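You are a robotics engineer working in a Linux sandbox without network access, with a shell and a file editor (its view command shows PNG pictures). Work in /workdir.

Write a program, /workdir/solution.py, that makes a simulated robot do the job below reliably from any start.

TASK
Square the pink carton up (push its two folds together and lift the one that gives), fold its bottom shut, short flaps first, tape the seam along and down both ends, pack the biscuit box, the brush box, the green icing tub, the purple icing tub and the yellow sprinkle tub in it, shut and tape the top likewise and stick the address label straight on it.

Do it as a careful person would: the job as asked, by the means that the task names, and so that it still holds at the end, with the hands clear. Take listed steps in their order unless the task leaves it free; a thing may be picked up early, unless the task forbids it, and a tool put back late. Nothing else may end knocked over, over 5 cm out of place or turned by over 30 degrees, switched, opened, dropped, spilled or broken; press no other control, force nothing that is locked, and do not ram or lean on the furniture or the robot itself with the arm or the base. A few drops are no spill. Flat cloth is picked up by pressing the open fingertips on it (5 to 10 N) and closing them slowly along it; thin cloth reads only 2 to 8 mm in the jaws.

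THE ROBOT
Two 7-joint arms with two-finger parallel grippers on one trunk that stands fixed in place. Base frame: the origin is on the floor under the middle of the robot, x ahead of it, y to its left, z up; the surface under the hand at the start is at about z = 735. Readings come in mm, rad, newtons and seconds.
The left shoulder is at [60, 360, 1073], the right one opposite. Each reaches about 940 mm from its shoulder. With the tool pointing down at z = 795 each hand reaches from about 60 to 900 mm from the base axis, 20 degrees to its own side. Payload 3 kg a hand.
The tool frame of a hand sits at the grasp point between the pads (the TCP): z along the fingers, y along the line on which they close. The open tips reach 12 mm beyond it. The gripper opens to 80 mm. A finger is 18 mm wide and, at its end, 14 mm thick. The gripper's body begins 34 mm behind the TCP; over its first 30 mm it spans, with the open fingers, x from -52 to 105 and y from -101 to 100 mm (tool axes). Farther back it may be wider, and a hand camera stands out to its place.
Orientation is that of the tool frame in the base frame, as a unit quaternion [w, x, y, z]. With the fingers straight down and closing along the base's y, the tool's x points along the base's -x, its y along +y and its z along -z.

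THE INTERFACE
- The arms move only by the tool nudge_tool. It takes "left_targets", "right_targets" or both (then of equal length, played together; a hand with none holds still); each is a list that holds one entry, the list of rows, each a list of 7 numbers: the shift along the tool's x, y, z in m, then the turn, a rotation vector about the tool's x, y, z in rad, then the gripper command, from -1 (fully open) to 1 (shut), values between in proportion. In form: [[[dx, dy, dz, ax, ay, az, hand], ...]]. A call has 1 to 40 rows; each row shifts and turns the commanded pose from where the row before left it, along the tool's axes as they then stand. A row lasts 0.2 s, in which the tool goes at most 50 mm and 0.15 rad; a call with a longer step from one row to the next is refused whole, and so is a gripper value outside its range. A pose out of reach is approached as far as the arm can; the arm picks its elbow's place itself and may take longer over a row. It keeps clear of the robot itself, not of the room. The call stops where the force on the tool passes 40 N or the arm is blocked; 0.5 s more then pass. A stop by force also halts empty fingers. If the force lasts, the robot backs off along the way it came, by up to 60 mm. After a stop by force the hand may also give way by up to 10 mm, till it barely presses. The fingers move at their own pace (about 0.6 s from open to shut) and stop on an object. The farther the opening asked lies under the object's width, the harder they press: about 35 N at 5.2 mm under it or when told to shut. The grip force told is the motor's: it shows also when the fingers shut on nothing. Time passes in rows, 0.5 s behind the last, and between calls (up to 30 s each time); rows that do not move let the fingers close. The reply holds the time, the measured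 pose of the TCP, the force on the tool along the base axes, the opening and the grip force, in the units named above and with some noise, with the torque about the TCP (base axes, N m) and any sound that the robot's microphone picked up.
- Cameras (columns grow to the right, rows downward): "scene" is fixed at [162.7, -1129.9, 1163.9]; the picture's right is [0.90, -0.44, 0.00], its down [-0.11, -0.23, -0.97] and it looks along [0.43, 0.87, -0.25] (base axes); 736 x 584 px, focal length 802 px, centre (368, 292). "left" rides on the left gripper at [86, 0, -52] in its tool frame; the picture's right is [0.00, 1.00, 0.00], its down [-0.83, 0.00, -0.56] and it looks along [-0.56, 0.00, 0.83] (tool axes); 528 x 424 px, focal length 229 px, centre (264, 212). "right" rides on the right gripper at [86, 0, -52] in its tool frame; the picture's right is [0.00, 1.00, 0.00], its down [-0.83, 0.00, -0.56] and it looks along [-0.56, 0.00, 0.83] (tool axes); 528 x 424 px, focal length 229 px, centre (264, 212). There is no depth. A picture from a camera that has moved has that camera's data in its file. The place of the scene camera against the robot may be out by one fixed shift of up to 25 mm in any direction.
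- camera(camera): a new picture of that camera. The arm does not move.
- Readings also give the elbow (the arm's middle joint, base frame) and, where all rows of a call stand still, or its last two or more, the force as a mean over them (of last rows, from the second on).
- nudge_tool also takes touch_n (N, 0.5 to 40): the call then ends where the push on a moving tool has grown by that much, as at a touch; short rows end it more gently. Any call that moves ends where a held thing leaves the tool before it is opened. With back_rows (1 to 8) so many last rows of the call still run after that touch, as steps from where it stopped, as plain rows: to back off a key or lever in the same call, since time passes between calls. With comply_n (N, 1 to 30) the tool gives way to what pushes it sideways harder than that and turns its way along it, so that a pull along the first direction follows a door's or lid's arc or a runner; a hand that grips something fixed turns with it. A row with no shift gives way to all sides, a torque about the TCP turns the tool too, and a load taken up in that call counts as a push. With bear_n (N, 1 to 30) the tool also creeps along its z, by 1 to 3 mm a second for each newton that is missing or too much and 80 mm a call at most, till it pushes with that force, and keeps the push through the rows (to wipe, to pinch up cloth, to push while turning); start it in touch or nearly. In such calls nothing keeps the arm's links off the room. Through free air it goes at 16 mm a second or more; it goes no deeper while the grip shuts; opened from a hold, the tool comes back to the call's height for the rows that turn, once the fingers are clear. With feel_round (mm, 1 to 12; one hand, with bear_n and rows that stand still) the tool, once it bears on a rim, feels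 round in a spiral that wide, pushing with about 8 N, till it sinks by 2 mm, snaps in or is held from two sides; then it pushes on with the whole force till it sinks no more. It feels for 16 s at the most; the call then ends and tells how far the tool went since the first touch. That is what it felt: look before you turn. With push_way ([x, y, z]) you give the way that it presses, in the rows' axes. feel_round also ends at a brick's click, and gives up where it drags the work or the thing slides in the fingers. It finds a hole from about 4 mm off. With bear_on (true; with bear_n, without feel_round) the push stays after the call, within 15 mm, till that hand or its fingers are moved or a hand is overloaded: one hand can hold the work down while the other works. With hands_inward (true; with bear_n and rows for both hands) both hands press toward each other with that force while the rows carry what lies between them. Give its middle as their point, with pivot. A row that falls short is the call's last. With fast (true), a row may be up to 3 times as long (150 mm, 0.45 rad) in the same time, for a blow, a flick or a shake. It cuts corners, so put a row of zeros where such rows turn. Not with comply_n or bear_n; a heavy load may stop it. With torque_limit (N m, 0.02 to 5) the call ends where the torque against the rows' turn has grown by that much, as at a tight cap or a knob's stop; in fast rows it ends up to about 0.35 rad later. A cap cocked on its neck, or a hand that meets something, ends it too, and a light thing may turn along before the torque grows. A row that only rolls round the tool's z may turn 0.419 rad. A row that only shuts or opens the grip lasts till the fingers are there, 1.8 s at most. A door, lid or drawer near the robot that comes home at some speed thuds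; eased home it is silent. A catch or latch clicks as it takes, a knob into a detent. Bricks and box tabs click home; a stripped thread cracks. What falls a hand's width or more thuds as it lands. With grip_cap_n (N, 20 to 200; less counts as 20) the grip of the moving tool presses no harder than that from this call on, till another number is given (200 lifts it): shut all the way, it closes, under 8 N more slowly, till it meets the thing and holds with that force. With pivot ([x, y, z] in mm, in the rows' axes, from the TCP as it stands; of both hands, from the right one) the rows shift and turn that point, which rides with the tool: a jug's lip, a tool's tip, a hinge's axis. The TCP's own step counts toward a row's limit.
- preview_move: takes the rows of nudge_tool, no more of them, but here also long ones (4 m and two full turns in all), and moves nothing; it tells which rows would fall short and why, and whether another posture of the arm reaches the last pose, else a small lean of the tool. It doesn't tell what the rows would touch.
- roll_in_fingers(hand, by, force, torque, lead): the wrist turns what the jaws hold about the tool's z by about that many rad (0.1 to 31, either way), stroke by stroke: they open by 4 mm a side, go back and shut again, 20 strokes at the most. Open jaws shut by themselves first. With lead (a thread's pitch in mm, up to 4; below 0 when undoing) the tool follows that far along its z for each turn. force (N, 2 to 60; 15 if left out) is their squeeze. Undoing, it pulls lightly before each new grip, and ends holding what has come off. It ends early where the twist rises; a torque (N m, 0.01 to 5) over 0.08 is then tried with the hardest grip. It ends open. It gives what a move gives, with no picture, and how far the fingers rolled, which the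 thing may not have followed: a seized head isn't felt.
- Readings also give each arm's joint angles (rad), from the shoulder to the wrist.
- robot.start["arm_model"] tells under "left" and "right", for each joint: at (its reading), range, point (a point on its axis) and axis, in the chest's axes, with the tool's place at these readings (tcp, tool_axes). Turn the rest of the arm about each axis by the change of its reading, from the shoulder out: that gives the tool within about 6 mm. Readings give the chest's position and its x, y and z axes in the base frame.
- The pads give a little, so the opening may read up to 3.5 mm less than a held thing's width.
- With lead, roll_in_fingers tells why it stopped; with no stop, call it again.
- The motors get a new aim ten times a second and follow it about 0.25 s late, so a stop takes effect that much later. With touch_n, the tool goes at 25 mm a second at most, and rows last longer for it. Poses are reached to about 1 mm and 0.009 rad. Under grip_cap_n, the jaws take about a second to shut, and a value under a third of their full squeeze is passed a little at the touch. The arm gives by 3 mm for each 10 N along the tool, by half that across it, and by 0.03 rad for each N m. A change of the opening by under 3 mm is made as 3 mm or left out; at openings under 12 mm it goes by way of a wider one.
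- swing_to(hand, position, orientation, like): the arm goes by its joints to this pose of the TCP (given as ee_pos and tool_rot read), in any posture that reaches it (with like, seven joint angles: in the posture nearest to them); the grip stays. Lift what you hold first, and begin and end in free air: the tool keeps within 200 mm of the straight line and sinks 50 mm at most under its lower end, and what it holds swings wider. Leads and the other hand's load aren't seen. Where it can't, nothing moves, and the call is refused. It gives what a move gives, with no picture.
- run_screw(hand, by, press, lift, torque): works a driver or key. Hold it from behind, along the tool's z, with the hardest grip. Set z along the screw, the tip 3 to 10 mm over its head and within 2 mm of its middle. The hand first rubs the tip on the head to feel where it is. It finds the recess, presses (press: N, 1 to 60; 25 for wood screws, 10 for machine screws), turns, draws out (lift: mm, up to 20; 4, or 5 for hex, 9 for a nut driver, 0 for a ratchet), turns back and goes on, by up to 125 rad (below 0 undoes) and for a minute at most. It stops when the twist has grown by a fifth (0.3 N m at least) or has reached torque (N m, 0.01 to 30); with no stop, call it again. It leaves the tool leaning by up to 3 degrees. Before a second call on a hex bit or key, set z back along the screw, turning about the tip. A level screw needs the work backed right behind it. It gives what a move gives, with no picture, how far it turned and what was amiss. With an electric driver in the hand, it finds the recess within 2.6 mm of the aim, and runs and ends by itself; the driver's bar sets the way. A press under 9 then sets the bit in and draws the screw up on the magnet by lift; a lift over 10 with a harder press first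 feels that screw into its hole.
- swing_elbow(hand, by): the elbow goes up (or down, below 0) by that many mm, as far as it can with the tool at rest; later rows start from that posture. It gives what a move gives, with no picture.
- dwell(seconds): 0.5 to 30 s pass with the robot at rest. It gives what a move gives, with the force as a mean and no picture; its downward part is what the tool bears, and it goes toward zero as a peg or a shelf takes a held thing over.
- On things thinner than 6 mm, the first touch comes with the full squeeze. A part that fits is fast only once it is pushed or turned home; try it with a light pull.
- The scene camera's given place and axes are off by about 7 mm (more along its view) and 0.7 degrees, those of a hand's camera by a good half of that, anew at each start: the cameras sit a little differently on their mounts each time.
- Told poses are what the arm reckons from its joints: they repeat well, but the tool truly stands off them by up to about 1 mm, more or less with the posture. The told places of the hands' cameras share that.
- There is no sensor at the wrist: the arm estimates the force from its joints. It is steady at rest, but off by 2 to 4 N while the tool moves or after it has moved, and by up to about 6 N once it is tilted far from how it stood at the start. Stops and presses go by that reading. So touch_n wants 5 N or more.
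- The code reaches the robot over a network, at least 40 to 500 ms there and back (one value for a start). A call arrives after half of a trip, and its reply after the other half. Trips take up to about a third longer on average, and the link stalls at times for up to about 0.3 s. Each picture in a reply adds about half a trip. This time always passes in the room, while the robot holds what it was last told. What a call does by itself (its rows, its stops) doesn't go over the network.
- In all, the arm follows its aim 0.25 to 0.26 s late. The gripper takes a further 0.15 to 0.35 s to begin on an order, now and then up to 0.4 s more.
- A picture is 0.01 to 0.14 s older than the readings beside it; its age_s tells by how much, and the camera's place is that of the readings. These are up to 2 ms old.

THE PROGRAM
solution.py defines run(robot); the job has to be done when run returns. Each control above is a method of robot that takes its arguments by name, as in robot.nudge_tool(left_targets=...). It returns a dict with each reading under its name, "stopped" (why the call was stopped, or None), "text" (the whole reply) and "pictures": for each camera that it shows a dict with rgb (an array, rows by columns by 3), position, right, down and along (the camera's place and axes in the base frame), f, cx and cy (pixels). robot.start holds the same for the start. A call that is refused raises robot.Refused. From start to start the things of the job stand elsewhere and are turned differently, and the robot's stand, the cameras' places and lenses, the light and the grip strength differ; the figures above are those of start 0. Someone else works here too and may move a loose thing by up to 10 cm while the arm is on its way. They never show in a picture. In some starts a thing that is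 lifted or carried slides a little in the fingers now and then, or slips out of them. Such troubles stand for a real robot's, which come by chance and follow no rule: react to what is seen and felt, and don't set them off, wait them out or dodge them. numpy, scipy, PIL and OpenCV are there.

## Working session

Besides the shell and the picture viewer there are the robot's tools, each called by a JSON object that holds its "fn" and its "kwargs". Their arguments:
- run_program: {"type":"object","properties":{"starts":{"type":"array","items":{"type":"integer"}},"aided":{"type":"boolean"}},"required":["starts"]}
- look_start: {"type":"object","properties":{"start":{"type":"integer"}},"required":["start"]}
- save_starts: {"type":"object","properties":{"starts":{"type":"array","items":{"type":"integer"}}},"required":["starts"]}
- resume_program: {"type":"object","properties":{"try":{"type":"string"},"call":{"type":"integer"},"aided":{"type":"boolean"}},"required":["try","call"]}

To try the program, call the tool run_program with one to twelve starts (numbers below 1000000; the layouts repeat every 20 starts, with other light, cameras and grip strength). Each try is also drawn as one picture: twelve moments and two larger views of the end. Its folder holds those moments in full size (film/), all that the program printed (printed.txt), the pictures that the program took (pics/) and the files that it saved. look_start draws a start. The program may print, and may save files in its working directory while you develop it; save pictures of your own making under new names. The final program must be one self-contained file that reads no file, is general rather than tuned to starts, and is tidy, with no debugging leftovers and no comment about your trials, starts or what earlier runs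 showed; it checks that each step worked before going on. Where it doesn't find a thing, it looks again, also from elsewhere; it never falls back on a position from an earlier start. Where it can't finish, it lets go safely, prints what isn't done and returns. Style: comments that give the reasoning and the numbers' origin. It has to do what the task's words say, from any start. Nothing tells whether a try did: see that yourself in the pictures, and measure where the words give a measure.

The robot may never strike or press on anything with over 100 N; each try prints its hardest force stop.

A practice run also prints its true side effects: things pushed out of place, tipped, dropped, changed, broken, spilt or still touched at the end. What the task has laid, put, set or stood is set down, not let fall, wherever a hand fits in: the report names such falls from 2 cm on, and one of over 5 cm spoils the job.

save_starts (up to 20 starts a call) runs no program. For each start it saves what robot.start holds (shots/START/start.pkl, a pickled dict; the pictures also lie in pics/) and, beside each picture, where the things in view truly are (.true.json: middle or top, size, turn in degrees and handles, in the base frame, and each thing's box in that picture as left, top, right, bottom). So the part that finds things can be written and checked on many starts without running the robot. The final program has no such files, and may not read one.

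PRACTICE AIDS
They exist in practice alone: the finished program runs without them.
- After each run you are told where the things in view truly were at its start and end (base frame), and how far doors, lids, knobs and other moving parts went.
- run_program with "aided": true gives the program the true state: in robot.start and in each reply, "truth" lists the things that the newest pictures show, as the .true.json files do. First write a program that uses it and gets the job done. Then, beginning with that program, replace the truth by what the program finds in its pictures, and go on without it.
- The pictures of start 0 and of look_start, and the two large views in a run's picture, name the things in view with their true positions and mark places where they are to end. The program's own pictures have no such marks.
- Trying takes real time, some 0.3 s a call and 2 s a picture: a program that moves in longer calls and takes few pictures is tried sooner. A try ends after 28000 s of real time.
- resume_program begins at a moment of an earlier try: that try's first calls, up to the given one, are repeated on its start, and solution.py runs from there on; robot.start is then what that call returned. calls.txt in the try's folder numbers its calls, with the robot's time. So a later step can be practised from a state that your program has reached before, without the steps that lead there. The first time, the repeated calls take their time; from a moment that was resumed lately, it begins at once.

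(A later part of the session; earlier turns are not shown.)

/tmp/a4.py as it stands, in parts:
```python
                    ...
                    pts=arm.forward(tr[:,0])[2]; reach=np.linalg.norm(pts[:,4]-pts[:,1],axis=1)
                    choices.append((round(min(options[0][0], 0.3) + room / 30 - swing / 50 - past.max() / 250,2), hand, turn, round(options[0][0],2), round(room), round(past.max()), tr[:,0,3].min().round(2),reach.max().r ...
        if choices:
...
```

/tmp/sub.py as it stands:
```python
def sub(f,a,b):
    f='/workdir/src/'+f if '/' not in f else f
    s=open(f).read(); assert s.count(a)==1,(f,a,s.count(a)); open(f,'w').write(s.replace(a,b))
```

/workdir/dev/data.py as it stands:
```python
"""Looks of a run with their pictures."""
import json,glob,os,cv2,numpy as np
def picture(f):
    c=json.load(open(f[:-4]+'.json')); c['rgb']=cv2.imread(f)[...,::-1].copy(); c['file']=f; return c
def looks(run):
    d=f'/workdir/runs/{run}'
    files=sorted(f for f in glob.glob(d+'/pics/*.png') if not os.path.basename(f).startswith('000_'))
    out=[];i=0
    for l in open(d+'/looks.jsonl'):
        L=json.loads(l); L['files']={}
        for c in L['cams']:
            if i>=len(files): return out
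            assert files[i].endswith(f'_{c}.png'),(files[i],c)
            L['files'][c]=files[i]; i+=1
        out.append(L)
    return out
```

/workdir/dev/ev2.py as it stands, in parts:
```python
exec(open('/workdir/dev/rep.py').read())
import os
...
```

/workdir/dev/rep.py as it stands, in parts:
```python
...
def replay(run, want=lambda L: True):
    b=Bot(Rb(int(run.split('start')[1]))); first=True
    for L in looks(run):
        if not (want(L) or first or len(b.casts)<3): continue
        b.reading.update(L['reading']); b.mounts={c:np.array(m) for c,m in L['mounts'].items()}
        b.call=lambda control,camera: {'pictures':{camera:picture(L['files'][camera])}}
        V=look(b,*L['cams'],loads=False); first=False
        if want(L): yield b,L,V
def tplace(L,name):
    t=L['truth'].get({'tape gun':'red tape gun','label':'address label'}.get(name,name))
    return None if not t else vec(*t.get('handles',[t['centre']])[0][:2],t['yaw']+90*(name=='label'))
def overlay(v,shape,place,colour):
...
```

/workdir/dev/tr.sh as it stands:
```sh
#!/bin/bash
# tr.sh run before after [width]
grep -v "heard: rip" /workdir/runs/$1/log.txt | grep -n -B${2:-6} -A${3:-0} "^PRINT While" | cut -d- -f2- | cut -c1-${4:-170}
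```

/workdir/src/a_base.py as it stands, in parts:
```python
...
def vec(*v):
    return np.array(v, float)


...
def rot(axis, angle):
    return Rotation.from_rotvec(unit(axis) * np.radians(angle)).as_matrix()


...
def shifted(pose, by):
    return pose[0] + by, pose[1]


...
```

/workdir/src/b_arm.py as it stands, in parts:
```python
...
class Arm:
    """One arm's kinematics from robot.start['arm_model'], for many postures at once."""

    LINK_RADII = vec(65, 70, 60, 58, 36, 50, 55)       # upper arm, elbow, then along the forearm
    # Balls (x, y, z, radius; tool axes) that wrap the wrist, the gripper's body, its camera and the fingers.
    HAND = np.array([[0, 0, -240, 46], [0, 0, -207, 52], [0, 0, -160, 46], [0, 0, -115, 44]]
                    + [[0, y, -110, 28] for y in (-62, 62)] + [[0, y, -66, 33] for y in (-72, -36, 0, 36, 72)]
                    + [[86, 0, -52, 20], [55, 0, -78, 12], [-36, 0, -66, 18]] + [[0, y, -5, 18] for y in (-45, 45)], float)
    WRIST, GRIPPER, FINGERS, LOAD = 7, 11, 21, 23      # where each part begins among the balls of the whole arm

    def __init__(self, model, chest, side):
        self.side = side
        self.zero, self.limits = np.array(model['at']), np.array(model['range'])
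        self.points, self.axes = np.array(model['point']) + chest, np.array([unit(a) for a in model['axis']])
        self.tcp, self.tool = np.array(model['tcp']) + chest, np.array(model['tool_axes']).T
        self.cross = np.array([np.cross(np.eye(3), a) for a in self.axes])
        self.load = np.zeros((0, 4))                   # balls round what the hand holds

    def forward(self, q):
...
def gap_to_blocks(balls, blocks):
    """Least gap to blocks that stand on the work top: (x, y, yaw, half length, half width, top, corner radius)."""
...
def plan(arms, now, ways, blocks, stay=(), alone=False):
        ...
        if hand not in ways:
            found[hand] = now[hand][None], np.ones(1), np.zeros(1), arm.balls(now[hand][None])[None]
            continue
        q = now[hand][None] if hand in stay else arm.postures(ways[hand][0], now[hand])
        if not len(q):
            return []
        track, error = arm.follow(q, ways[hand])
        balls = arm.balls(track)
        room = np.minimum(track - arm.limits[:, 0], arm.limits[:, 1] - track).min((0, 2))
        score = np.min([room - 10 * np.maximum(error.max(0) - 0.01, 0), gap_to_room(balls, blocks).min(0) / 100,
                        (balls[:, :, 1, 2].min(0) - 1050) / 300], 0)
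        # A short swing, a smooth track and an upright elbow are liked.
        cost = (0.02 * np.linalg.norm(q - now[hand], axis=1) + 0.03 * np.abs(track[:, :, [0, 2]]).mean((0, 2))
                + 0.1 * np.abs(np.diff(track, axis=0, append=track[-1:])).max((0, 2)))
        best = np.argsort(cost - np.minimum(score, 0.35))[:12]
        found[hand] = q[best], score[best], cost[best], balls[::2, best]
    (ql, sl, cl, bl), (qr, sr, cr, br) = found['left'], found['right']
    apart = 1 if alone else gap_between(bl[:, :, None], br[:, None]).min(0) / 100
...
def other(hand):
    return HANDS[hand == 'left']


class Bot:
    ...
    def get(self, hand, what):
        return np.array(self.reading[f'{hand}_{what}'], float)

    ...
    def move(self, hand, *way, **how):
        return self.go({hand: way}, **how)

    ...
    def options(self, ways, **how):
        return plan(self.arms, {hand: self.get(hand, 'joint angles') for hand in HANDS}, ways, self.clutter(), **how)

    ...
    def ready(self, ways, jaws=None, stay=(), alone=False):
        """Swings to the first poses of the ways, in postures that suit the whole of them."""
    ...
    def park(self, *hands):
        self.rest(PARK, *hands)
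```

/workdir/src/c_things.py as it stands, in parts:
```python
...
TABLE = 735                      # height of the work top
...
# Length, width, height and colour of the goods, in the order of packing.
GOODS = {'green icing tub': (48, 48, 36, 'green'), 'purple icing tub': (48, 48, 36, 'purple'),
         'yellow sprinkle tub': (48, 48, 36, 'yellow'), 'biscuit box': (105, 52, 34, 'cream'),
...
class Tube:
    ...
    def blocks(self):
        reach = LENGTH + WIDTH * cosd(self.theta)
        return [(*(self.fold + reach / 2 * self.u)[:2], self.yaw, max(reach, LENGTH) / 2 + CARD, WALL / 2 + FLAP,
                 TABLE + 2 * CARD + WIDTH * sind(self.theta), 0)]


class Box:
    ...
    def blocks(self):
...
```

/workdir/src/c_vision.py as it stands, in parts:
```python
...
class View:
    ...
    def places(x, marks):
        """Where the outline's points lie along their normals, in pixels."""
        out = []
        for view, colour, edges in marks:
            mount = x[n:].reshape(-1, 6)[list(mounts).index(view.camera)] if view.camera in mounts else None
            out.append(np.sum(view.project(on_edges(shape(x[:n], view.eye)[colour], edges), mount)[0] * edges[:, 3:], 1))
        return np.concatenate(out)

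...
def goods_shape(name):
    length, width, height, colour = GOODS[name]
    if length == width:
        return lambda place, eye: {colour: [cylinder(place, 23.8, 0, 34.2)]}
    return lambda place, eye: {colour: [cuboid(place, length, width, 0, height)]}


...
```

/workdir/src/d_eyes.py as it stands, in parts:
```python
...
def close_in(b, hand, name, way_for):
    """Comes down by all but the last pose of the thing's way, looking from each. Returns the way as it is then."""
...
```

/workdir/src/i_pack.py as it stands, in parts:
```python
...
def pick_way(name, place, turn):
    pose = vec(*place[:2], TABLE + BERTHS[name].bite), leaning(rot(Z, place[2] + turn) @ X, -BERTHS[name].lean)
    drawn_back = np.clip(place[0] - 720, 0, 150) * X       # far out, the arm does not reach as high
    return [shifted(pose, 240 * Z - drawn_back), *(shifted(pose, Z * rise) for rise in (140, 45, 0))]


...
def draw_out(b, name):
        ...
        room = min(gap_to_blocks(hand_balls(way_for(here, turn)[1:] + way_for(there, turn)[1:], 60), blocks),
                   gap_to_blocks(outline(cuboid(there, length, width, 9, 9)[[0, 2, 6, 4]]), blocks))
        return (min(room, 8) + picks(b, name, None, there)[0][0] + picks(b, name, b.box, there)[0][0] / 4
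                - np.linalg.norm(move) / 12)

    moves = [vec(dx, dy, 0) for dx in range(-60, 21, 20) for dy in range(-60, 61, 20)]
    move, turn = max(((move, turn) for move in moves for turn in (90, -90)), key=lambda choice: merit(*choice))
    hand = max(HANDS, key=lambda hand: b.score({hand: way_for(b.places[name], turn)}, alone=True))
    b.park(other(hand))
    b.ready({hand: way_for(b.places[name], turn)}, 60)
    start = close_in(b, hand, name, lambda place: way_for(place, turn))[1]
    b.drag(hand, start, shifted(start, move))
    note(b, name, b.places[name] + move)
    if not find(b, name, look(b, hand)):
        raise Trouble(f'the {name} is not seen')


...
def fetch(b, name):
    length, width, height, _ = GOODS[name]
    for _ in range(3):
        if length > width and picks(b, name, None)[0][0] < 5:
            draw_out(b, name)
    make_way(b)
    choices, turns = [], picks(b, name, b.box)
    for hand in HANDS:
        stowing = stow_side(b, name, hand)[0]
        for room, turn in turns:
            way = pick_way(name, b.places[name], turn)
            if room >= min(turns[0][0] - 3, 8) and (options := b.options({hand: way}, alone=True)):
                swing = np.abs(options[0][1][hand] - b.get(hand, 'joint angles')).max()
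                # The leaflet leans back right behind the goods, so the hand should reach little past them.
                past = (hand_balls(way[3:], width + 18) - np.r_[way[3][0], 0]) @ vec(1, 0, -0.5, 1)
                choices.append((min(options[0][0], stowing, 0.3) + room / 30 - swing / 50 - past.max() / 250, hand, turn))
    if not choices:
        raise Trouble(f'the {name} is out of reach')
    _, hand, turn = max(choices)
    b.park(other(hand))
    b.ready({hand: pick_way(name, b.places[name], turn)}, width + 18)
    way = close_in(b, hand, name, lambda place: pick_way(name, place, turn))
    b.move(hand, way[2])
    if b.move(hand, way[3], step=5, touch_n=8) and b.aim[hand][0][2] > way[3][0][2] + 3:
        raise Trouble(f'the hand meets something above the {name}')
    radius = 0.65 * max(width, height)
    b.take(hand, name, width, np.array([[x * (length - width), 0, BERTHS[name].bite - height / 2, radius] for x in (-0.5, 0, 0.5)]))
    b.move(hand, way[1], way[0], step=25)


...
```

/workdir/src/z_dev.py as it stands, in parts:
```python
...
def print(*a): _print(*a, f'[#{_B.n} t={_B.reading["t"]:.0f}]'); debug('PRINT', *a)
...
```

```bash
cd /workdir && dev/tr.sh 078_start146 7 0 200 | head -24; cat > /tmp/a6.py <<'E'
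exec(open('/workdir/dev/rep.py').read())
ims=[]
for b,L,V in replay('078_start146', lambda L: 'purple' in L.get('step','')):
    if len(ims)>=3: break
    for v in V:
        if v.name!='right' and len(ims)<3: ims.append(cv2.resize(overlay(v,goods_shape('purple icing tub'),tplace(L,'purple icing tub'),'purple'),(1056,424))); print(L['n'],L['kind'],v.name)
cv2.imwrite('/tmp/o.png',np.vstack(ims))
E
python3 /tmp/a6.py; cat src/c_vision.py
```

```text
   route right 2 -80
#224 490s ready<begin L[532  41 972] F[-1  1 -1] w80.1
   route right 2 -80
#225 491s ready<begin R[ 312 -152 1192] F[-1  0 -1] w79.9
#226 497s ready<begin R[ 312 -152  972] F[0 0 0] w79.9
   #229 carton [467. -76. 107.   3.  -1.  -1.  -2.  -1.] 0.22/132 0.92/522 err [ 0.6 -2.9  0.4  0.5] true [-0.  0.  0.  2.] 
   #232 carton [467. -76. 107.   3.  -1.  -1.  -2.  -1.] 0.93/528 err [ 0.6 -2.9  0.5  0.5] true [-0.  0.  0.  2.] 
240:PRINT While opening its top out: the carton has been moved.
-
#329 668s stow<pack R[387 -97 999] F[-1  1 -1] w55.9
   #330 inside green icing tub True [-26.  37. 760.] tilt 10
===== packing the purple icing tub 330 667.7 cpu 33
#331 671s ready<fetch R[387 -96 999] F[-1  1 -1] w65.8
#332 674s ready<fetch R[ 413  226 1012] F[-1  1  0] w65.8
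#333 675s close_in<fetch R[ 414  226 1012] F[-1  1 -1] w65.8
   #334 find purple icing tub [501. 231.  -0.] 0.00/0 0.58/22 err [ 1.3  0.7 -0. ] 
330:PRINT While packing the purple icing tub: the purple icing tub has been moved.
-
   #355 carton [330. -75.  90.   2. -73. -71. -69. -72.] 0.88/295 err [ 0.1 -1.1 -0.1 -0.1] true [-72. -71. -70. -71.] 
#356 707s ready<fetch L[270 -74 948] F[ 0  2 -2] w65.8
   route left 2 6
#357 710s ready<fetch L[ 480  300 1140] F[-1  0 -2] w65.8
#358 714s ready<fetch L[ 506  231 1012] F[ 0  1 -1] w65.8
#359 715s close_in<fetch L[ 506  231 1012] F[0 1 0] w65.8


# ---------------------------------------------------------------- pictures

# Hue, how far it may stray, least and most saturation, and least brightness against the grey work top.
COLOURS = {'pink': (343, 15, 0.11, 0.62, 0.12), 'red': (3, 8, 0.42, 1, 0.2), 'orange': (30, 11, 0.42, 1, 0.25),
           'yellow': (53, 13, 0.42, 1, 0.4), 'green': (109, 25, 0.25, 1, 0.25), 'blue': (218, 15, 0.28, 1, 0.3),
           'purple': (273, 20, 0.22, 1, 0.25), 'cream': (45, 17, 0.09, 0.5, 0.3), 'white': (0, 180, 0, 0.1, 1.25)}


def grid(xs, ys, z):
    x, y = np.meshgrid(xs, ys)
    return np.stack([x, y, np.full(x.shape, z)], -1)


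def sample(image, at, outside=0):
    at = np.clip(at, -9999, 9999).astype(np.float32)
    return cv2.remap(image, at[..., 0], at[..., 1], cv2.INTER_LINEAR, borderValue=outside)


class View:
    """A picture, white-balanced on the work top, with the parts known that the robot itself hides.

    `mount` is how far the camera sits off its told place: a shift in mm and a turn in degrees, in its own axes.
    """

    def __init__(self, camera, picture, mount, balls, cast):
        self.camera, self.mount = camera, mount
        self.eye, self.axes = np.array(picture['position']), np.array([picture[k] for k in ('right', 'down', 'along')]).T
        self.f, self.centre = picture['f'], vec(picture['cx'], picture['cy']) - 0.5
        rgb = np.asarray(picture['rgb'], np.float32)
        self.clear = np.ones(rgb.shape[:2], np.float32)
        self.clear[int(self.centre[1] + 0.78 * self.f):] = 0           # the gripper's body, in a hand's picture
        for at, depth, radius in zip(*self.project(balls[:, :3]), balls[:, 3]):
            # A ball off the axis is drawn out by the wide lens.
            wide = self.f * radius / max(depth, radius) * np.hypot(1, np.linalg.norm(at - self.centre) / self.f / 1.4)
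            if depth > radius and np.abs(at).max() < 2000:
                cv2.circle(self.clear, tuple(map(int, at)), int(wide + 3), 0, -1)
        at = self.project(grid(np.arange(380, 760, 6), np.arange(-450, 450, 6), TABLE))[0]
        top = sample(rgb, at)[sample(self.clear, at) > 0.99]
        top = top[(top.min(1) > 45) & (top.max(1) < 250)]
        if cast is None:                               # a camera keeps its tint; only its exposure changes
            cast = np.median(top[np.ptp(top, axis=1) < 0.22 * top.max(1)], 0)
        greys = (top / cast)[np.ptp(top / cast, axis=1) < 0.07 * (top / cast).max(1)]
        self.cast = cast * (np.median(greys) if len(greys) > 200 else 1)
        self.burnt = 255 / self.cast.max()             # white is clipped, and has to stay white
        self.rgb = np.minimum(rgb / self.cast, self.burnt).astype(np.float32)
        self.hsv = cv2.cvtColor(cv2.GaussianBlur(self.rgb, (0, 0), 0.7), cv2.COLOR_RGB2HSV)
        self.masks = {}

    def project(self, points, mount=None):
        mount = self.mount if mount is None else mount
        local = ((points - self.eye) @ self.axes - mount[:3]) @ Rotation.from_rotvec(np.radians(mount[3:])).as_matrix()
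        return self.centre + self.f * local[..., :2] / np.maximum(local[..., 2:], 5), local[..., 2]

    def mask(self, colour):
        if colour not in self.masks:
            hue, stray, least, most, bright = COLOURS[colour]
            h, s, v = np.moveaxis(self.hsv, -1, 0)
            if colour in ('yellow', 'green', 'blue', 'purple'):        # glare washes these glossy things out
                least = np.where(v > min(1.15, 0.92 * self.burnt), 0.6 * least, least)
            found = (np.abs(wrap(h - hue)) <= stray) & (s >= least) & (s <= most) & (v > min(bright, 0.92 * self.burnt))
            if colour == 'cream':                                      # in strong light it fades to white
                found |= (s < least) & (v > min(1.4, 0.95 * self.burnt))
            # Closing covers the print on things.
            self.masks[colour] = cv2.morphologyEx(found.astype(np.float32), cv2.MORPH_CLOSE, np.ones((5, 5)))
        return self.masks[colour]

    def share(self, colour, points):
        """How many of the points can be seen, and which share of those has the colour."""
        at = self.project(points.reshape(1, -1, 3))[0]
        seen = sample(self.clear, at) > 0.99
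        return seen.sum(), sample(self.mask(colour), at)[seen].sum() / max(seen.sum(), 1)

    def draw(self, solids):
        """What convex solids cover of the picture; also their vertices' pixels and depths, and which make their hulls."""
        corners, depth = self.project(np.vstack(solids))
        corners = np.clip(corners, -3000, 3000).astype(np.float32)
        covered, hulls, first = np.zeros_like(self.clear), [], 0
        for solid in solids:
            hulls.append(first + cv2.convexHull(corners[first:first + len(solid)], returnPoints=False)[:, 0])
            cv2.fillConvexPoly(covered, np.rint(corners[hulls[-1]] * 16).astype(np.int32), 1, shift=4)
            first += len(solid)
        return covered, corners, depth, hulls

    def outline(self, solids, gap):
        """Points on the solids' outline: the two vertices that each lies between, how far along, and the normal."""
        (covered, corners, depth, hulls), edges = self.draw(solids), []
        for hull in hulls:
            for i, j in zip(hull, np.roll(hull, -1)):
                run = corners[j] - corners[i]
                length = np.linalg.norm(run)
                if length > 1 and min(depth[i], depth[j]) > 20:
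                    n = int(np.clip(length / 5, 1, 40))
                    edges += [(i, j, (k + 0.5) / n, run[1] / length, -run[0] / length) for k in range(n)]
        edges = np.array(edges).reshape(-1, 5)
        at = self.project(on_edges(solids, edges))[0][:, None] + edges[:, None, 3:] * vec(-gap, 0, 2.5, gap + 2)[:, None]
        if len(edges):
            keep = (sample(covered, at)[:, 2:].max(1) < 0.5) & (sample(self.clear, at).min(1) > 0.99)
            edges, at = edges[keep], at[keep]
        return edges, at[:, 1]

    def edges(self, colour, at, normals, reach):
        """How far along each normal the colour ends, in pixels; nan where it does not within `reach`."""
        wide = max(3, reach // 2)
        steps = np.arange(-reach - wide + 0.5, reach + wide)
        sums = np.cumsum(sample(self.mask(colour), at[:, None] + normals[:, None] * steps[:, None]), 1)
        sums = np.c_[np.zeros(len(at)), sums]
        fall = (2 * sums[:, wide:-wide] - sums[:, :-2 * wide] - sums[:, 2 * wide:]) / wide
        best = np.argmax(fall - 0.2 * np.abs(np.linspace(-1, 1, 2 * reach + 1)), 1)
        found = best - reach
        # Blur is even-handed in the pixels' values, so the fine place is where half of their change is made.
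        # Hue counts for more than brightness there, since shadows lie along edges.
        profile = sample(self.rgb, at[:, None] + normals[:, None] * (found[:, None] + np.arange(-3.5, 4))[..., None])
        profile -= profile[:, -2:].mean(1, keepdims=True)
        change = profile[:, :2].mean(1, keepdims=True)
        tint = change - 0.9 * change.mean(2, keepdims=True)
        fine = np.clip(np.sum(profile * tint, 2) / (np.sum(change * tint, 2) + 1e-6), 0, 1)[:, 1:-1].sum(1) - 3
        return np.where(fall[np.arange(len(at)), best] > 0.5, found + fine, np.nan)


def on_edges(solids, edges):
    corners, k = np.vstack(solids), edges[:, 2:3]
    return corners[edges[:, 0].astype(int)] * (1 - k) + corners[edges[:, 1].astype(int)] * k


def fit(views, shape, guess, doubt, reach=12, loose=None):
    """Moves a shape till its outline lies on the edges of its colour in all views.

    `shape(numbers, eye)` gives {colour: convex solids}; `doubt` is how far off each guessed number may be.
    `loose` tells the same of camera mounts that are to be fitted along. Returns the numbers, the share of
    the visible outline that was met, and how many points that is.
    """
    loose, n = loose or {}, len(guess)
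    mounts = {view.camera: view.mount for view in views if view.camera in loose}
    prior = np.concatenate([guess, *mounts.values()]).astype(float)
    doubt = np.concatenate([doubt, *(loose[camera] for camera in mounts)])
    x = prior.copy()

    def places(x, marks):
        """Where the outline's points lie along their normals, in pixels."""
        out = []
        for view, colour, edges in marks:
            mount = x[n:].reshape(-1, 6)[list(mounts).index(view.camera)] if view.camera in mounts else None
            out.append(np.sum(view.project(on_edges(shape(x[:n], view.eye)[colour], edges), mount)[0] * edges[:, 3:], 1))
        return np.concatenate(out)

    for span in [r for r in (30, 30, 20, 20, 12, 12, 7, 4, 3) if r <= reach]:
        marks, offsets = [], []
        for view in views:
            for colour, solids in shape(x[:n], view.eye).items():
                edges, at = view.outline(solids, min(span, 6))
                if len(edges):
                    # The shapes are good to a millimetre at best, so from near by that is the unit, not a pixel.
                    zoom = max(1, view.f / np.linalg.norm(np.vstack(solids).mean(0) - view.eye))
                    offsets.append(view.edges(colour, at, edges[:, 3:] * zoom, span))
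                    marks.append((view, colour, edges * vec(1, 1, 1, 1 / zoom, 1 / zoom)))
        if not marks:
            return x[:n], 0, 0
        offsets, here = np.concatenate(offsets), places(x, marks)
        found = np.isfinite(offsets)
        slopes = np.array([(places(x + 0.01 * step, marks) - here) / 0.01 for step in np.eye(len(x))]).T[found]
        move = np.zeros(len(x))
        for scale in span * vec(1, 0.5, 0.25, 0.25):
            # Neighbouring points share their errors, so each counts as if it were good to 2 pixels only.
            weights = 0.25 / (1 + ((offsets[found] - slopes @ move) / scale) ** 2) ** 2
            move = np.linalg.solve(slopes.T * weights @ slopes + np.diag(doubt ** -2),
                                   slopes.T * weights @ offsets[found] + (prior - x) / doubt ** 2)
        x += move
        for k, mount in enumerate(mounts.values()):
            mount[:] = x[n + 6 * k:n + 6 * k + 6]
    met = np.sum(np.abs(offsets[found] - slopes @ move) < 2)
    return x[:n], met / len(offsets), met


def grope(views, shape, guess, spans):
    """Shifts each number in turn, by up to its span at a time, so that the shape covers most pink and least else."""
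    worth = [view.clear * (view.mask('pink') - 0.5) for view in views]

    def merit(numbers):
        covers = sum(np.vdot(view.draw(shape(numbers, view.eye)['pink'])[0], pixels) for view, pixels in zip(views, worth))
        return covers - 200 * np.sum(np.abs(numbers - guess) / (spans + 1e-6))

    numbers = np.array(guess, float)
    for scale in (1, 1, 0.5, 0.25):
        for step in np.diag(spans)[spans > 0]:
            tries = numbers + scale * np.linspace(-1, 1, 7)[:, None] * step
            tries[:, 4:] = np.clip(tries[:, 4:], -80, 92)          # where flaps can be
            numbers = max(tries, key=merit)
    return numbers


def search(views, colour, z, length, width, yaws, count=3):
    """The likeliest (x, y, yaw) for a patch of this colour and size at this height, with none of it round about."""
    cell = max(3, width // 16)
    xs, ys = np.arange(180, 960, cell), np.arange(-640, 640, cell)
    votes, voters = 0, 0.5
    for view in views:
        at = view.project(grid(xs, ys, z))[0]
        seen = sample(view.clear, at)
        votes, voters = votes + seen * sample(view.mask(colour), at), voters + seen
    patch, scores = (votes / voters).astype(np.float32), []
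    steps = np.arange(-(length // cell), length // cell + 1) * cell * 1.0
    for yaw in yaws:
        along, across, _ = np.moveaxis(np.abs(grid(steps, steps, 0) @ rot(Z, yaw)), -1, 0)
        beyond = np.maximum(along - length / 2, across - width / 2)
        inside, around = beyond < 0, (beyond > 0) & (beyond < 6 * cell)
        scores.append(cv2.filter2D(patch, -1, inside / inside.sum() - around / around.sum()))
    scores, places = np.array(scores), []
    for _ in range(count):
        k, i, j = np.unravel_index(scores.argmax(), scores.shape)
        if scores[k, i, j] > 0.12:
            places.append(vec(xs[j], ys[i], yaws[k]))
        scores[:, max(i - 10, 0):i + 11, max(j - 10, 0):j + 11] = 0
    return places


# ---------------------------------------------------------------- shapes, as convex solids

def cuboid(place, length, width, low, high, ahead=0, aside=0):
    corners = [(ahead + i * length / 2, aside + j * width / 2, z) for i in (-1, 1) for j in (-1, 1) for z in (low, high)]
    return np.array(corners) @ rot(Z, place[2]).T + vec(*place[:2], TABLE)


def cylinder(place, radius, low, high, ahead=0, aside=0):
    ring = [(ahead + radius * cosd(a), aside + radius * sind(a), z) for a in range(0, 360, 10) for z in (low, high)]
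    return np.array(ring) @ rot(Z, place[2]).T + vec(*place[:2], TABLE)


def carton_faces(middle, along, across, axis, skew, ends, eye):
    """The faces of the carton's walls and flaps that are turned to the eye; the cut edges are not pink.

    `ends` gives, for the end that `axis` points to and for the other, the flaps' angles in the order of SIDES.
    The small allowances are measured from pictures: walls overlap at the corners, and slots part the flaps.
    """
    slant = across * cosd(skew) + along * sind(skew)
    walls = [(side * LENGTH / 2 * along, side * (along * cosd(skew) - across * sind(skew)), slant, WIDTH / 2, 48.7)
             for side in (1, -1)] + [(side * WIDTH / 2 * slant, side * across, along, LENGTH / 2, 52) for side in (1, -1)]
    faces = []

    def add(crease, run, half, normal):
        crease = crease + np.sign((eye - crease) @ normal) * normal
        faces.append(np.array([crease - half, crease + half, crease + half + run, crease - half + run]))

    for k, (at, out, way, half, hinge) in enumerate(walls):
        at = middle + at + CARD / 2 * out
        add(at - 52 * axis, 104 * axis, (half + 2.5) * way, out)
        for up, angles in zip((axis, -axis), ends):
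            run, normal = up * cosd(angles[k]) - out * sind(angles[k]), out * cosd(angles[k]) + up * sind(angles[k])
            add(at + hinge * up + out - normal, FLAP * run, (half - 1.8) * way, normal)
    return {'pink': faces}


def tube_shape(numbers, eye):
    tube = Tube(*numbers)
    middle = tube.fold + (LENGTH + WIDTH * cosd(tube.theta)) / 2 * tube.u + (CARD + WIDTH / 2 * sind(tube.theta)) * Z
    return carton_faces(middle, tube.u, Z, tube.v, 90 - tube.theta, np.zeros((2, 4)), eye)


def box_shape(upright):
    def shape(numbers, eye):
        box = Box(*numbers[:3], upright)
        middle = box.rim - (53.2 if upright else 51.1) * Z
        return carton_faces(middle, box.s, box.f, Z, numbers[3], (numbers[4:], [90 * upright] * 4), eye)

    return shape


def goods_shape(name):
    length, width, height, colour = GOODS[name]
    if length == width:
        return lambda place, eye: {colour: [cylinder(place, 23.8, 0, 34.2)]}
    return lambda place, eye: {colour: [cuboid(place, length, width, 0, height)]}


def gun_shape(place, eye):
    """The handle, the hub and the roll of the lying tape gun."""
    return {'red': [cuboid(place, 128, 20.7, 15.3, 43.4, 6.5), cylinder(place, 35, 53, 53.7, 130.5, 27.2)],
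            'orange': [cylinder(place, 53.2, 5, 54.2, 130.5, 27.2)]}


def label_shape(height):
    return lambda place, eye: {'white': [cuboid(place, LABEL_LENGTH, LABEL_WIDTH, height - TABLE, height - TABLE)]}Traceback (most recent call last):
  File "/tmp/a6.py", line 6, in <module>
    if v.name!='right' and len(ims)<3: ims.append(cv2.resize(overlay(v,goods_shape('purple icing tub'),tplace(L,'purple icing tub'),'purple'),(1056,424))); print(L['n'],L['kind'],v.name)
       ^^^^^^
AttributeError: 'View' object has no attribute 'name'
```

```bash
cd /workdir && cat > /tmp/a6.py <<'E'
exec(open('/workdir/dev/rep.py').read())
ims=[]
for b,L,V in replay('078_start146', lambda L: L['n'] in (334,360,337,338,339,340,341)):
    for v in V:
        if len(ims)<4 and (len(V)==1 or v.camera=='left'): ims.append(cv2.resize(overlay(v,goods_shape('purple icing tub'),tplace(L,'purple icing tub'),'purple'),(1056,424))); print(L['n'],L['kind'],v.camera)
cv2.imwrite('/tmp/o.png',np.vstack(ims))
E
python3 /tmp/a6.py; sed -n 205,262p runs/078_start146/log.txt | cut -c1-160
```

```text
334 close_in right
339 survey left
360 close_in left
#196 431s ready<rest R[ 480 -300 1140] F[0 0 0] w49.9
   #199 carton [443. -48.  92.  -2.  92.  92.  90.  90.] 0.93/417 err [ 1.1 -0.5 -0.  -0.2] true [92. 92. 90. 90.] 
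   #199 taped True 
===== turning the carton over 199 430.7 cpu 15
#200 435s ready<roll_carton L[ 480  300 1140] F[ 1  1 -1] w80.1 R[ 480 -300 1140] F[-1  0  0] w79.9
#201 439s ready<roll_carton L[ 437  125 1035] F[0 0 0] w80.1
#202 443s ready<roll_carton R[ 448 -221 1035] F[ 2 -3 -2] w79.9
   #205 carton [443. -48.  92.  -3.  92.  92.  90.  90.] 0.79/383 err [ 1.  -0.3  0.  -0.3] true [92. 92. 90. 90.] 
#206 448s roll_carton<turn_over L[438  87 841] F[-1  2  0] w80.1 R[ 448 -182  841] F[ 3 -5 -2] w79.9
#207 450s roll_carton<turn_over L[438  73 855] F[-5 14 -2] w80.1 R[ 450 -170  856] F[  6 -16  -3] w80.1
#208 458s roll_carton<turn_over L[422  67 848] F[ 3 14  2] w80.1 R[ 420 -176  847] F[ -1 -18  -3] w80.1
#209 460s roll_carton<turn_over L[423  67 824] F[ 2 12  1] w80.1 R[ 420 -176  824] F[ -1 -17  -3] w80.1
#210 462s roll_carton<turn_over L[421  80 812] F[ 0  1 -1] w80.1 R[ 420 -190  812] F[ 3 -4 -4] w79.9
#211 464s roll_carton<turn_over L[ 420  118 1026] F[ 2  1 -1] w80.1 R[ 420 -228 1026] F[ 2 -3 -2] w79.9
   #214 carton [423. -55.  89.   2.  -0.  -1.   2.  -1.] 0.82/362 err [ 0.8 -0.9  0.3 -0.5] true [-0.  0.  0.  1.] 
===== opening its top out 214 464.1 cpu 17
   route right 1 -52
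#215 469s ready<begin L[ 479  300 1140] F[ 1 -1 -3] w80.1
#216 473s ready<begin L[532  42 972] F[1 0 0] w80.1
   route right 1 -52
   >> swing_to refused: it found no way there; nothing moved
   route right 2 -100
#217 474s ready<begin L[532  42 972] F[ 2  0 -1] w80.1
   route right 2 -100
#218 477s ready<begin R[ 480 -300 1140] F[1 1 0] w79.9
   >> swing_to refused: it found no way there; nothing moved
   route right 2 -84
#219 478s ready<begin L[532  41 972] F[ 0  1 -2] w80.1
   route right 2 -84
#220 480s ready<begin R[ 480 -301 1250] F[ 1 -1 -1] w79.9
   >> swing_to refused: it found no way there; nothing moved
   route right 3 -166
#221 482s ready<begin L[532  42 972] F[ 0  0 -2] w80.1
   route right 3 -166
#222 483s ready<begin R[ 480 -300 1140] F[0 1 1] w79.9
#223 488s ready<begin R[ 312 -152 1082] F[0 0 0] w79.9
   >> swing_to refused: it found no way there; nothing moved
   route right 0 0
   route right 0 0
   route right 2 -80
#224 490s ready<begin L[532  41 972] F[-1  1 -1] w80.1
   route right 2 -80
#225 491s ready<begin R[ 312 -152 1192] F[-1  0 -1] w79.9
#226 497s ready<begin R[ 312 -152  972] F[0 0 0] w79.9
   #229 carton [467. -76. 107.   3.  -1.  -1.  -2.  -1.] 0.22/132 0.92/522 err [ 0.6 -2.9  0.4  0.5] true [-0.  0.  0.  2.] 
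   #232 carton [467. -76. 107.   3.  -1.  -1.  -2.  -1.] 0.93/528 err [ 0.6 -2.9  0.5  0.5] true [-0.  0.  0.  2.] 
PRINT While opening its top out: the carton has been moved.
#233 501s lift<withdraw L[532  42 987] F[ 1  0 -1] w80.1
#234 502s lift<withdraw R[ 312 -152  987] F[ 0  1 -1] w79.9
#235 507s ready<rest L[ 479  300 1140] F[ 0  0 -2] w80.1
#236 509s ready<rest R[ 480 -300 1140] F[0 1 0] w79.9
   #239 carton [466. -76. 108.   2.  -1.  -1.  -2.   2.] 0.87/409 err [-0.7 -3.2  0.6  0. ] true [-0.  0.  0.  2.] BAD
   #239 find green icing tub [ 529. -235.    1.] 0.75/72 0.75/72 err [ 1.6 -1.6  0. ] 
   #239 find purple icing tub None 0.00/0 0.20/17 0.00/0 0.00/0 0.45/17
   #239 find yellow sprinkle tub [328. 217.   1.] 0.83/48 err [ 0.7  0.7 -0. ] 
   #239 find biscuit box [679.  28.  69.] 0.71/57 0.72/58 0.41/22 0.39/21 err [-0.8 -2.1  0.6] 
   #239 find brush box None 0.38/36 0.38/36 0.38/36 0.15/14 0.28/9 0.28/9 0.22/7 0.28/9 0.48/16 0.45/15 0.38/12 0.45/15
   #239 find tape gun [ 388. -431.   11.] 0.90/236 err [-0.9 -3.1  0.4] 
```

View /tmp/o.png

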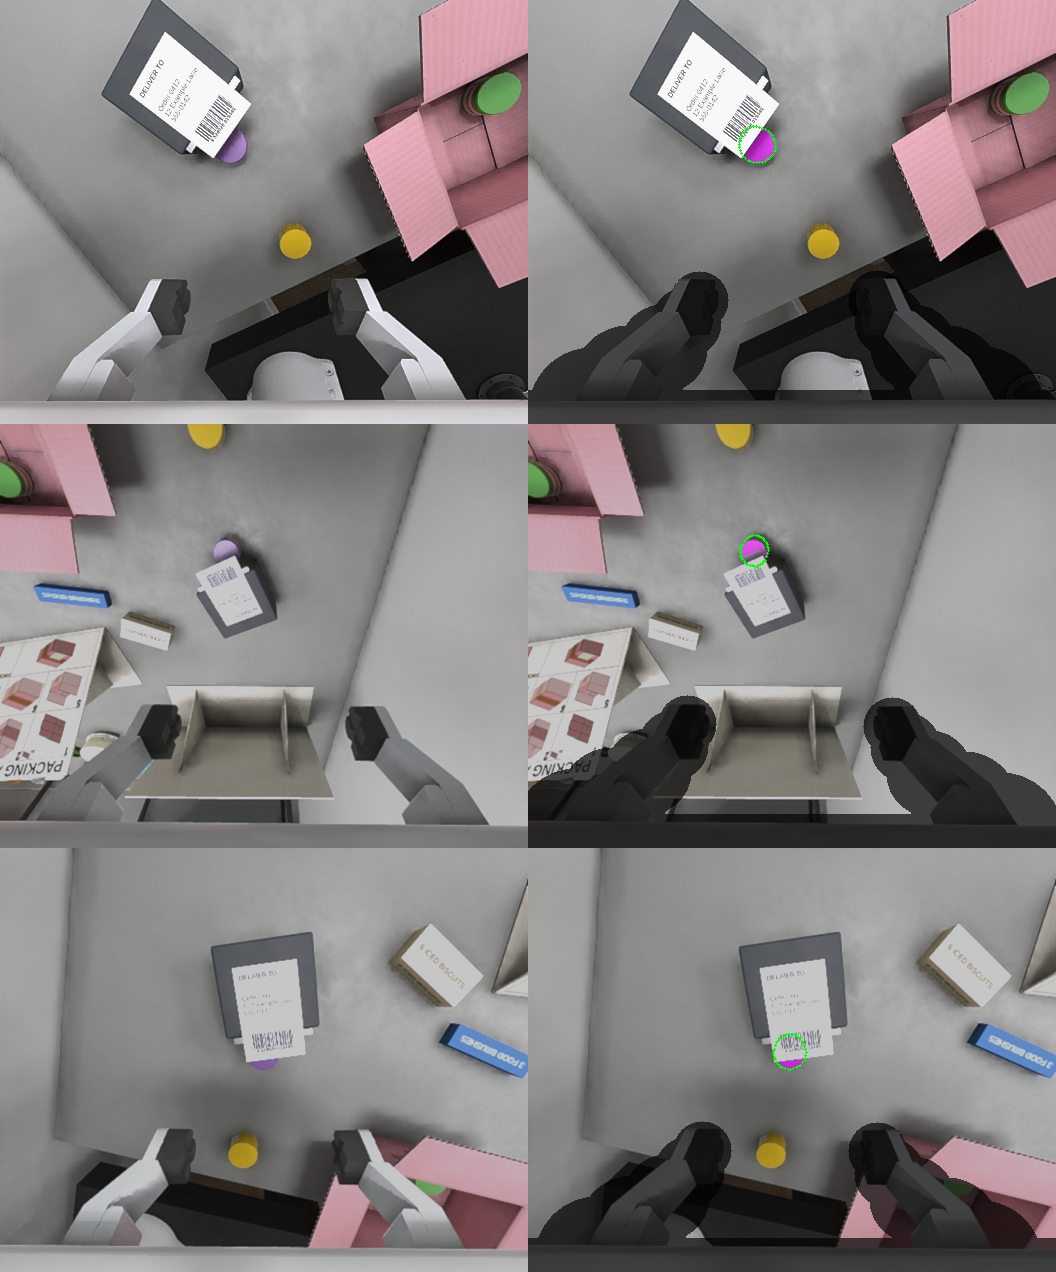

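```bash
cd /workdir && cat > /tmp/e.py <<'E'
exec(open('/tmp/sub.py').read())
sub('b_arm.py', """        room = np.minimum(track - arm.limits[:, 0], arm.limits[:, 1] - track).min((0, 2))
""", """        room = np.minimum(track - np.maximum(arm.limits[:, 0], Arm.STRETCHED), arm.limits[:, 1] - track).min((0, 2))
""")
sub('b_arm.py', """    WRIST, GRIPPER, FINGERS, LOAD = 7, 11, 21, 23      # where each part begins among the balls of the whole arm
""", """    WRIST, GRIPPER, FINGERS, LOAD = 7, 11, 21, 23      # where each part begins among the balls of the whole arm
    STRETCHED = vec(-9, -9, -9, 0.65, -9, -9, -9)      # with less bend in the elbow, under 3 mm of reach are left
""")
sub('i_pack.py', """                choices.append((min(options[0][0], stowing, 0.3) + room / 30 - swing / 50 - past.max() / 250, hand, turn))
""", """                ease = min(options[0][0], stowing, 0.3)
                choices.append((ease + 3 * min(ease - 0.1, 0) + room / 30 - swing / 50 - past.max() / 250, hand, turn))
""")
sub('i_pack.py', """    b.park(other(hand))
    b.ready({hand: pick_way(name, b.places[name], turn)}, width + 18)
    way = close_in(b, hand, name, lambda place: pick_way(name, place, turn))
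""", """    # The label's free end hides what stands under it, and would stick to it: that is come at, and drawn out, at a slant.
    overhung = gap_to_blocks(vec(*b.places[name][:2], TABLE, width / 2)[None], b.blocks['label']) < 0
    back = overhung * rot(Z, b.places['label'][2]) @ -X

    def way_for(place):
        return [shifted(pose, back * by) for pose, by in zip(pick_way(name, place, turn), (150, 120, 85, 0))]

    b.park(other(hand))
    b.ready({hand: way_for(b.places[name])}, width + 18)
    way = close_in(b, hand, name, way_for)
""")
sub('i_pack.py', """    b.move(hand, way[1], way[0], step=25)
""", """    b.move(hand, *way[2::-1], step=25)
""")
E
python3 /tmp/e.py; sed -i 's/choices.append((round(min(options\[0\]\[0\], 0.3) + room/choices.append((round(min(options[0][0], 0.3) +3*min(options[0][0]-.1,0)+ room/' /tmp/a4.py; python3 /tmp/a4.py | grep -E "^(4|11|12|17|8|0) "; cat src/f_flaps.py; grep -n -A28 "=====.*folding the top" runs/078_start135/log.txt | head -5; dev/tr.sh 078_start135 45 0 150 | sed -n 1,120p | grep -A45 -m1 "fold_short" | head -70
```

```text
0 green  [ 752. -253.  -94.] [(0.59, 'right', 120, 0.42, 15, 36, 1.76, 576.0)]
0 biscui [786.  44. -62.] [(0.29, 'left', 0, 0.1, 15, 71, 1.08, 686.0)]
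0 brush  [ 792. -124.  -71.] [(0.38, 'right', 180, 0.23, 15, 80, 1.04, 691.0)]
4 green  [ 747. -213.  -69.] [(0.6, 'right', 45, 0.59, 15, 37, 1.72, 585.0)]
4 biscui [765. 119. -30.] [(0.19, 'left', 180, 0.06, 15, 57, 0.73, 713.0)]
4 brush  [ 735.  -85. -105.] [(-0.34, 'right', 0, 0.4, -9, 81, 1.35, 651.0)]
8 biscui [813.  81. 113.] [(0.3, 'left', 180, 0.13, 15, 74, 0.96, 698.0)]
8 brush  [711.  24. -96.] [(-1.77, 'right', 0, 0.3, -51, 82, 1.14, 679.0)]
11 green  [ 801. -210.  -62.] [(0.5, 'right', 45, 0.46, 12, 39, 1.49, 628.0)]
11 biscui [847.  70. -22.] [(0.01, 'left', 0, 0.02, 15, 49, 0.7, 715.0)]
11 brush  [ 799.  -85. -105.] [(-1.11, 'right', 0, 0.09, -25, 81, 0.79, 710.0)]
12 yellow [845.  29.  88.] [(-1.29, 'left', 255, -0.3, 15, 52, 0.39, 719.0)]
12 biscui [745.  45. -90.] [(-0.6, 'left', 0, 0.35, -16, 83, 1.29, 660.0)]
12 brush  [ 736. -158.  -98.] [(-0.79, 'right', 180, 0.37, -22, 82, 1.45, 635.0)]
17 green  [ 792. -231.  -81.] [(0.53, 'right', 30, 0.46, 15, 58, 1.43, 639.0)]
17 biscui [ 807.   80. -101.] [(0.2, 'left', 0, 0.09, 15, 86, 0.77, 711.0)]
17 brush  [ 803.  -70. -102.] [(-1.78, 'right', 0, -0.11, -21, 82, 0.56, 719.0)]


# ---------------------------------------------------------------- folding flaps
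# Card springs back by some 50 degrees at a flap's crease, so each flap is bent that far past where it is to stay.

def on_flap(crease, out, angle, radius, lean, edge=-1, off=0):
    """A fingertip's edge on a flap that is folded in by `angle`, `radius` from its crease and `off` above it."""
    point = crease - out * (radius * sind(angle) - off * cosd(angle)) + Z * (radius * cosd(angle) + off * sind(angle))
    return tip_pose(point, leaning(out, lean), edge)


def raising(crease, out, lean, angle):
    """The side of the fingers meets the edge of a flap that stands at `angle` and brings it upright."""
    def at(a, off):
        return tip_pose(crease - out * (FLAP * sind(a) - off) + Z * (FLAP * cosd(a) - 12), leaning(out, lean), -1)

    return [at(angle, 16), *(at(a, 1) for a in np.linspace(angle, 0, 5)[:4])]


def from_above(hand, way, rise, out=np.zeros(3)):
    """The way with two poses put before it: one to swing to, clear of the other hand, and one right above it."""
    aside = Y * (60 if hand == 'left' else -60)
    return [shifted(way[0], Z * rise + out + aside), shifted(way[0], Z * rise), *way]


def long_sides(box):
    """Hand, flap, crease and way out for the long flaps.

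    Each hand stands 38 mm to its own side, so that the arms pass each other. Its open fingers (47 mm to
    either side) still straddle the middle, so the two pushes do not spin the carton.
    """
    return [(hand, flap, box.rim + side * (WIDTH / 2 * box.f + 38 * box.s), side * box.f)
            for hand, flap, side in zip(HANDS, SIDES[2:], (1, -1))]


def short_sides(box):
    """The same for the short flaps, which hinge 3.5 mm lower."""
    return [(hand, hand, box.rim + out * LENGTH / 2 - 3.5 * Z, out) for hand, out in zip(HANDS, (box.s, -box.s))]


def begin(b, ways_for, jaws):
    """Brings the hands to the flaps, after a last look from above them. Returns the ways for the carton as seen."""
    b.ready(ways_for(b.box), jaws)
    before = b.box
    if np.linalg.norm(see_carton(b).rim - before.rim) > 30:
        raise Trouble('the carton has been moved')
    ways = ways_for(b.box)
    b.go(part(ways, 1, 3), step=15)
    return ways


def splay(b, sides):
    """Bends two flaps out of the way. For packing they go farther, and are held there so that they stay low."""
    most, flaps = 118 if b.box.upright else 100, [flap for _, flap, _, _ in sides(b.box)]

    def ways_for(box):
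        return {hand: from_above(hand, [on_flap(crease, out, a, 60, 12, 1) for a in
                                        (max(1.3 * box.flaps[flap], 0) + 8, *np.linspace(-10, -most, 10))], 60, 50 * out)
                for hand, flap, crease, out in sides(box)}

    if max(b.box.flaps[flap] for flap in flaps) < 65 - most:
        return
    ways = begin(b, ways_for, 80 if sides is long_sides else 0)
    b.box.flaps.update(dict.fromkeys(flaps, 49 - most))
    b.go(part(ways, 3), step=10)
    if b.box.upright:
        b.dwell(3)
    b.go({hand: [*way[:5:-1], shifted(way[6], 130 * Z)] for hand, way in ways.items()}, step=20)
    box = see_carton(b)
    if max(box.flaps[flap] for flap in flaps) > 65 - most:
        raise Trouble('a flap does not stay out of the way')


def fold_short(b):
    def ways_for(box):
        ways = {}
        for hand, flap, crease, out in short_sides(box):
            way = raising(crease, out, 12, min(box.flaps[flap] - 4, 0))
            way += [on_flap(crease, out, a, r, 12, -1, 1) for a, r in ((0, 70), (15, 69), (30, 67), (45, 64), (60, 61), (77, 58))]
            # Past level, the tip's other edge takes over nearer the crease, and the hand comes upright to clear the rim.
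            way += [on_flap(crease, out, a, r, lean, 1) for a, r, lean in
                    ((90, 40, 12), (105, 39, 10), (120, 39, 7), (132, 39, 4), (142, 40, 2), (151, 40, 0), (159, 39.5, 0))]
            ways[hand] = from_above(hand, way, 60)
        return ways

    ways = begin(b, ways_for, 50)
    b.go(part(ways, 3, 11), step=6)
    b.box.flaps.update({flap: max(b.box.flaps[flap], 45) for flap in HANDS})
    ways = ways_for(see_carton(b))                         # raising the flaps may have slid the light carton
    b.box.flaps.update(dict.fromkeys(HANDS, 92))
    b.go(part(ways, 11, 14), step=6)
    # A flap that comes down on the goods is bent no farther, but the other one is.
    if b.go(part(ways, 14), step=6, touch_n=14 if b.box.upright else 30):
        free = min(HANDS, key=lambda hand: np.linalg.norm(b.get(hand, 'contact_force')))
        b.move(free, *(pose for pose in ways[free][14:] if pose[0][2] < b.aim[free][0][2]), step=6, touch_n=14)
    b.dwell(8)
    b.go({hand: [*(max(pose, b.aim[hand], key=lambda pose: pose[0][2]) for pose in way[18:12:-1]), shifted(way[13], 120 * Z)]
          for hand, way in ways.items()}, step=10)


def fold_long(b):
    """Presses the long flaps down on the short ones. They come up again to about 40 degrees till they are taped."""
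    def ways_for(box):
        ways = {}
        for hand, flap, crease, out in long_sides(box):
            way = raising(crease, out, 0, min(box.flaps[flap] - 4, 0))
            way += [on_flap(crease, out, a, r, lean, -1, 2) for a, r, lean in
                    ((10, 56, 2), (20, 54, 5), (35, 50, 9), (50, 46, 13), (65, 42, 16), (74, 40, 16))]
            ways[hand] = from_above(hand, way + [on_flap(crease, out, 92, 25, 18, 1, 2)], 110)
        return ways

    ways = begin(b, ways_for, 80)
    b.go(part(ways, 3, 7), step=6)
    # The folds take a few newtons; much more means that a short flap stands proud and a long one jams on its edge.
    if b.go(part(ways, 7, 13), step=5, touch_n=16):
        b.box.flaps.update(left=70, right=70, far=0, near=0)
        b.go({hand: [way[7], shifted(way[7], 120 * Z)] for hand, way in ways.items()}, step=10)
        raise Trouble('a long flap jams on a short one')
    b.go(part(ways, 13), step=5)
    b.dwell(8)
    b.box.flaps.update(far=40, near=40)
    b.go({hand: [*way[12:9:-1], shifted(way[10], 120 * Z)] for hand, way in ways.items()}, step=10)


def shut(b):
    def least(*flaps):
        return min(b.box.flaps[flap] for flap in flaps)

    recentre(b)
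    if least('left', 'right') < 88:
        splay(b, long_sides)                               # upright, they would stand in the way of the hands' bodies
        fold_short(b)
    # Each pressing adds to the creases' set. The empty carton is light, so its flaps have to lie flatter to be caught.
    for _ in range(3):
        if least('far', 'near') < (27 if b.box.upright else 35):
            fold_long(b)
            b.home()
            see_carton(b)
    if least('far', 'near') < 22:
        raise Trouble('the flaps do not stay folded')


def open_out(b):
    splay(b, long_sides)
    splay(b, short_sides)
376:===== folding the top shut 387 750.7 cpu 31
377-   #387 work_place [440. -55.] 
378-#388 755s ready<rest R[ 580 -420 1199] F[1 0 0] w42.6
379-#389 757s ready<shove L[ 580  420 1200] F[0 0 1] w79.8
380-#390 759s ready<shove L[421 -95 948] F[0 0 1] w79.8
#409 782s begin<fold_short L[418 154 853] F[1 1 0] w50.0 R[ 408 -255  852] F[ 3 -1  0] w49.6
#410 789s fold_short<shut L[415  20 893] F[1 2 1] w50.0 R[ 412 -122  893] F[ 2 -2  3] w49.6
   #413 carton [413. -52.  88.   1.  44.  44. -71. -70.] 0.68/390 0.68/390 0.68/390 err [ 0.5 -1.6  0.2 -0.2] true [ 46.  45. -72. -70.] 
#414 794s fold_short<shut L[416   6 851] F[0 1 3] w50.0 R[ 411 -109  852] F[2 1 4] w49.6
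#415 797s fold_short<shut L[416  28 812] F[ 1 -3  1] w50.0 R[ 410 -130  815] F[3 7 7] w49.6
#416 806s dwell<fold_short
#417 810s fold_short<shut L[415   7 971] F[1 1 0] w50.0 R[ 411 -110  972] F[ 2  0 -2] w49.6
#418 812s ready<begin L[415   6 970] F[1 1 0] w79.8 R[ 411 -110  972] F[ 1  0 -1] w79.6
   route right 2 -93
#419 815s ready<begin L[ 480  301 1141] F[0 0 0] w79.8
#420 819s ready<begin L[586  41 968] F[0 0 1] w79.8
   route right 2 -93
#421 822s ready<begin R[ 480 -300 1140] F[ 2 -1  2] w79.6
#422 827s ready<begin R[ 240 -144  970] F[ 1 -1  0] w79.6
   #425 carton [412. -65.  87.   1.  92.  92. -72. -70.] 0.91/565 err [-0.2 -1.6  0.2  0. ] true [104.  82. -72. -70.] 
   #428 carton [412. -65.  87.   1.  92.  92. -72. -70.] 0.92/565 err [-0.2 -1.6  0.2  0.1] true [104.  82. -72. -70.] 
#429 834s begin<fold_long L[587 -36 858] F[0 2 0] w79.8 R[238 -94 859] F[ 1 -1 -1] w79.6
#430 838s fold_long<shut L[524 -33 909] F[ 1  0 -1] w79.8 R[302 -98 909] F[-1  1  0] w79.6
#431 842s fold_long<shut L[483 -31 899] F[3 0 3] w79.8 R[343 -99 895] F[-2 -2  2] w79.6
   >> stopped in row 13 (left hand): the force on the tool changed by as much as was asked; the commanded pose now lies on the row's line, as far alon
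#432 845s fold_long<shut L[ 491  -31 1026] F[-1  2  0] w79.8 R[ 334 -100 1027] F[ 2 -1  0] w79.6
402:PRINT While folding the top shut: a long flap jams on a short one.
-
#447 873s ready<begin R[ 480 -300 1250] F[ 2  1 -1] w79.6
   >> swing_to refused: it found no way there; nothing moved
   route right 3 -170
#448 875s ready<begin L[526  30 970] F[ 1  1 -1] w79.8
   route right 3 -170
#449 876s ready<begin R[ 480 -300 1140] F[1 1 2] w79.6
#450 882s ready<begin R[ 312 -160 1082] F[2 0 2] w79.6
   >> swing_to refused: it found no way there; nothing moved
   route right 0 0
   route right 2 -79
#451 884s ready<begin L[526  29 971] F[1 1 0] w79.8
   route right 2 -79
#452 885s ready<begin R[ 312 -160 1192] F[ 1  0 -1] w79.6
#453 891s ready<begin R[ 312 -161  972] F[1 0 0] w79.6
   #456 carton [438. -75.  97.   1.  73.  70.   5.  -8.] 0.87/591 err [-1.2 -1.4 -0.4  0.2] true [104.  82.   7.  -9.] 
   #459 carton [438. -75.  97.   1.  73.  70.   5.  -8.] 0.87/589 err [-1.2 -1.4 -0.4  0.2] true [104.  82.   7.  -9.] 
#460 896s begin<splay L[487 -31 911] F[2 0 1] w79.8 R[ 382 -120  912] F[ 2 -2  0] w79.6
#461 902s splay<shut L[556 -23 827] F[3 0 7] w79.8 R[ 320 -127  826] F[-1 -2  6] w79.6
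#462 905s dwell<splay
#463 909s splay<shut L[ 544  -24 1025] F[0 0 2] w79.8 R[ 330 -126 1025] F[ 2 -1  1] w79.6
   #466 carton [439. -76.  97.   1.  73.  70. -72. -71.] 0.92/553 err [-0.1 -1.9 -0.4 -0.1] true [104.  82. -73. -71.] 
#467 912s ready<begin L[ 544  -24 1025] F[0 0 1] w50.0 R[ 331 -125 1026] F[2 0 1] w49.6
#468 914s ready<begin L[424 116 968] F[-1  0  0] w50.0
```

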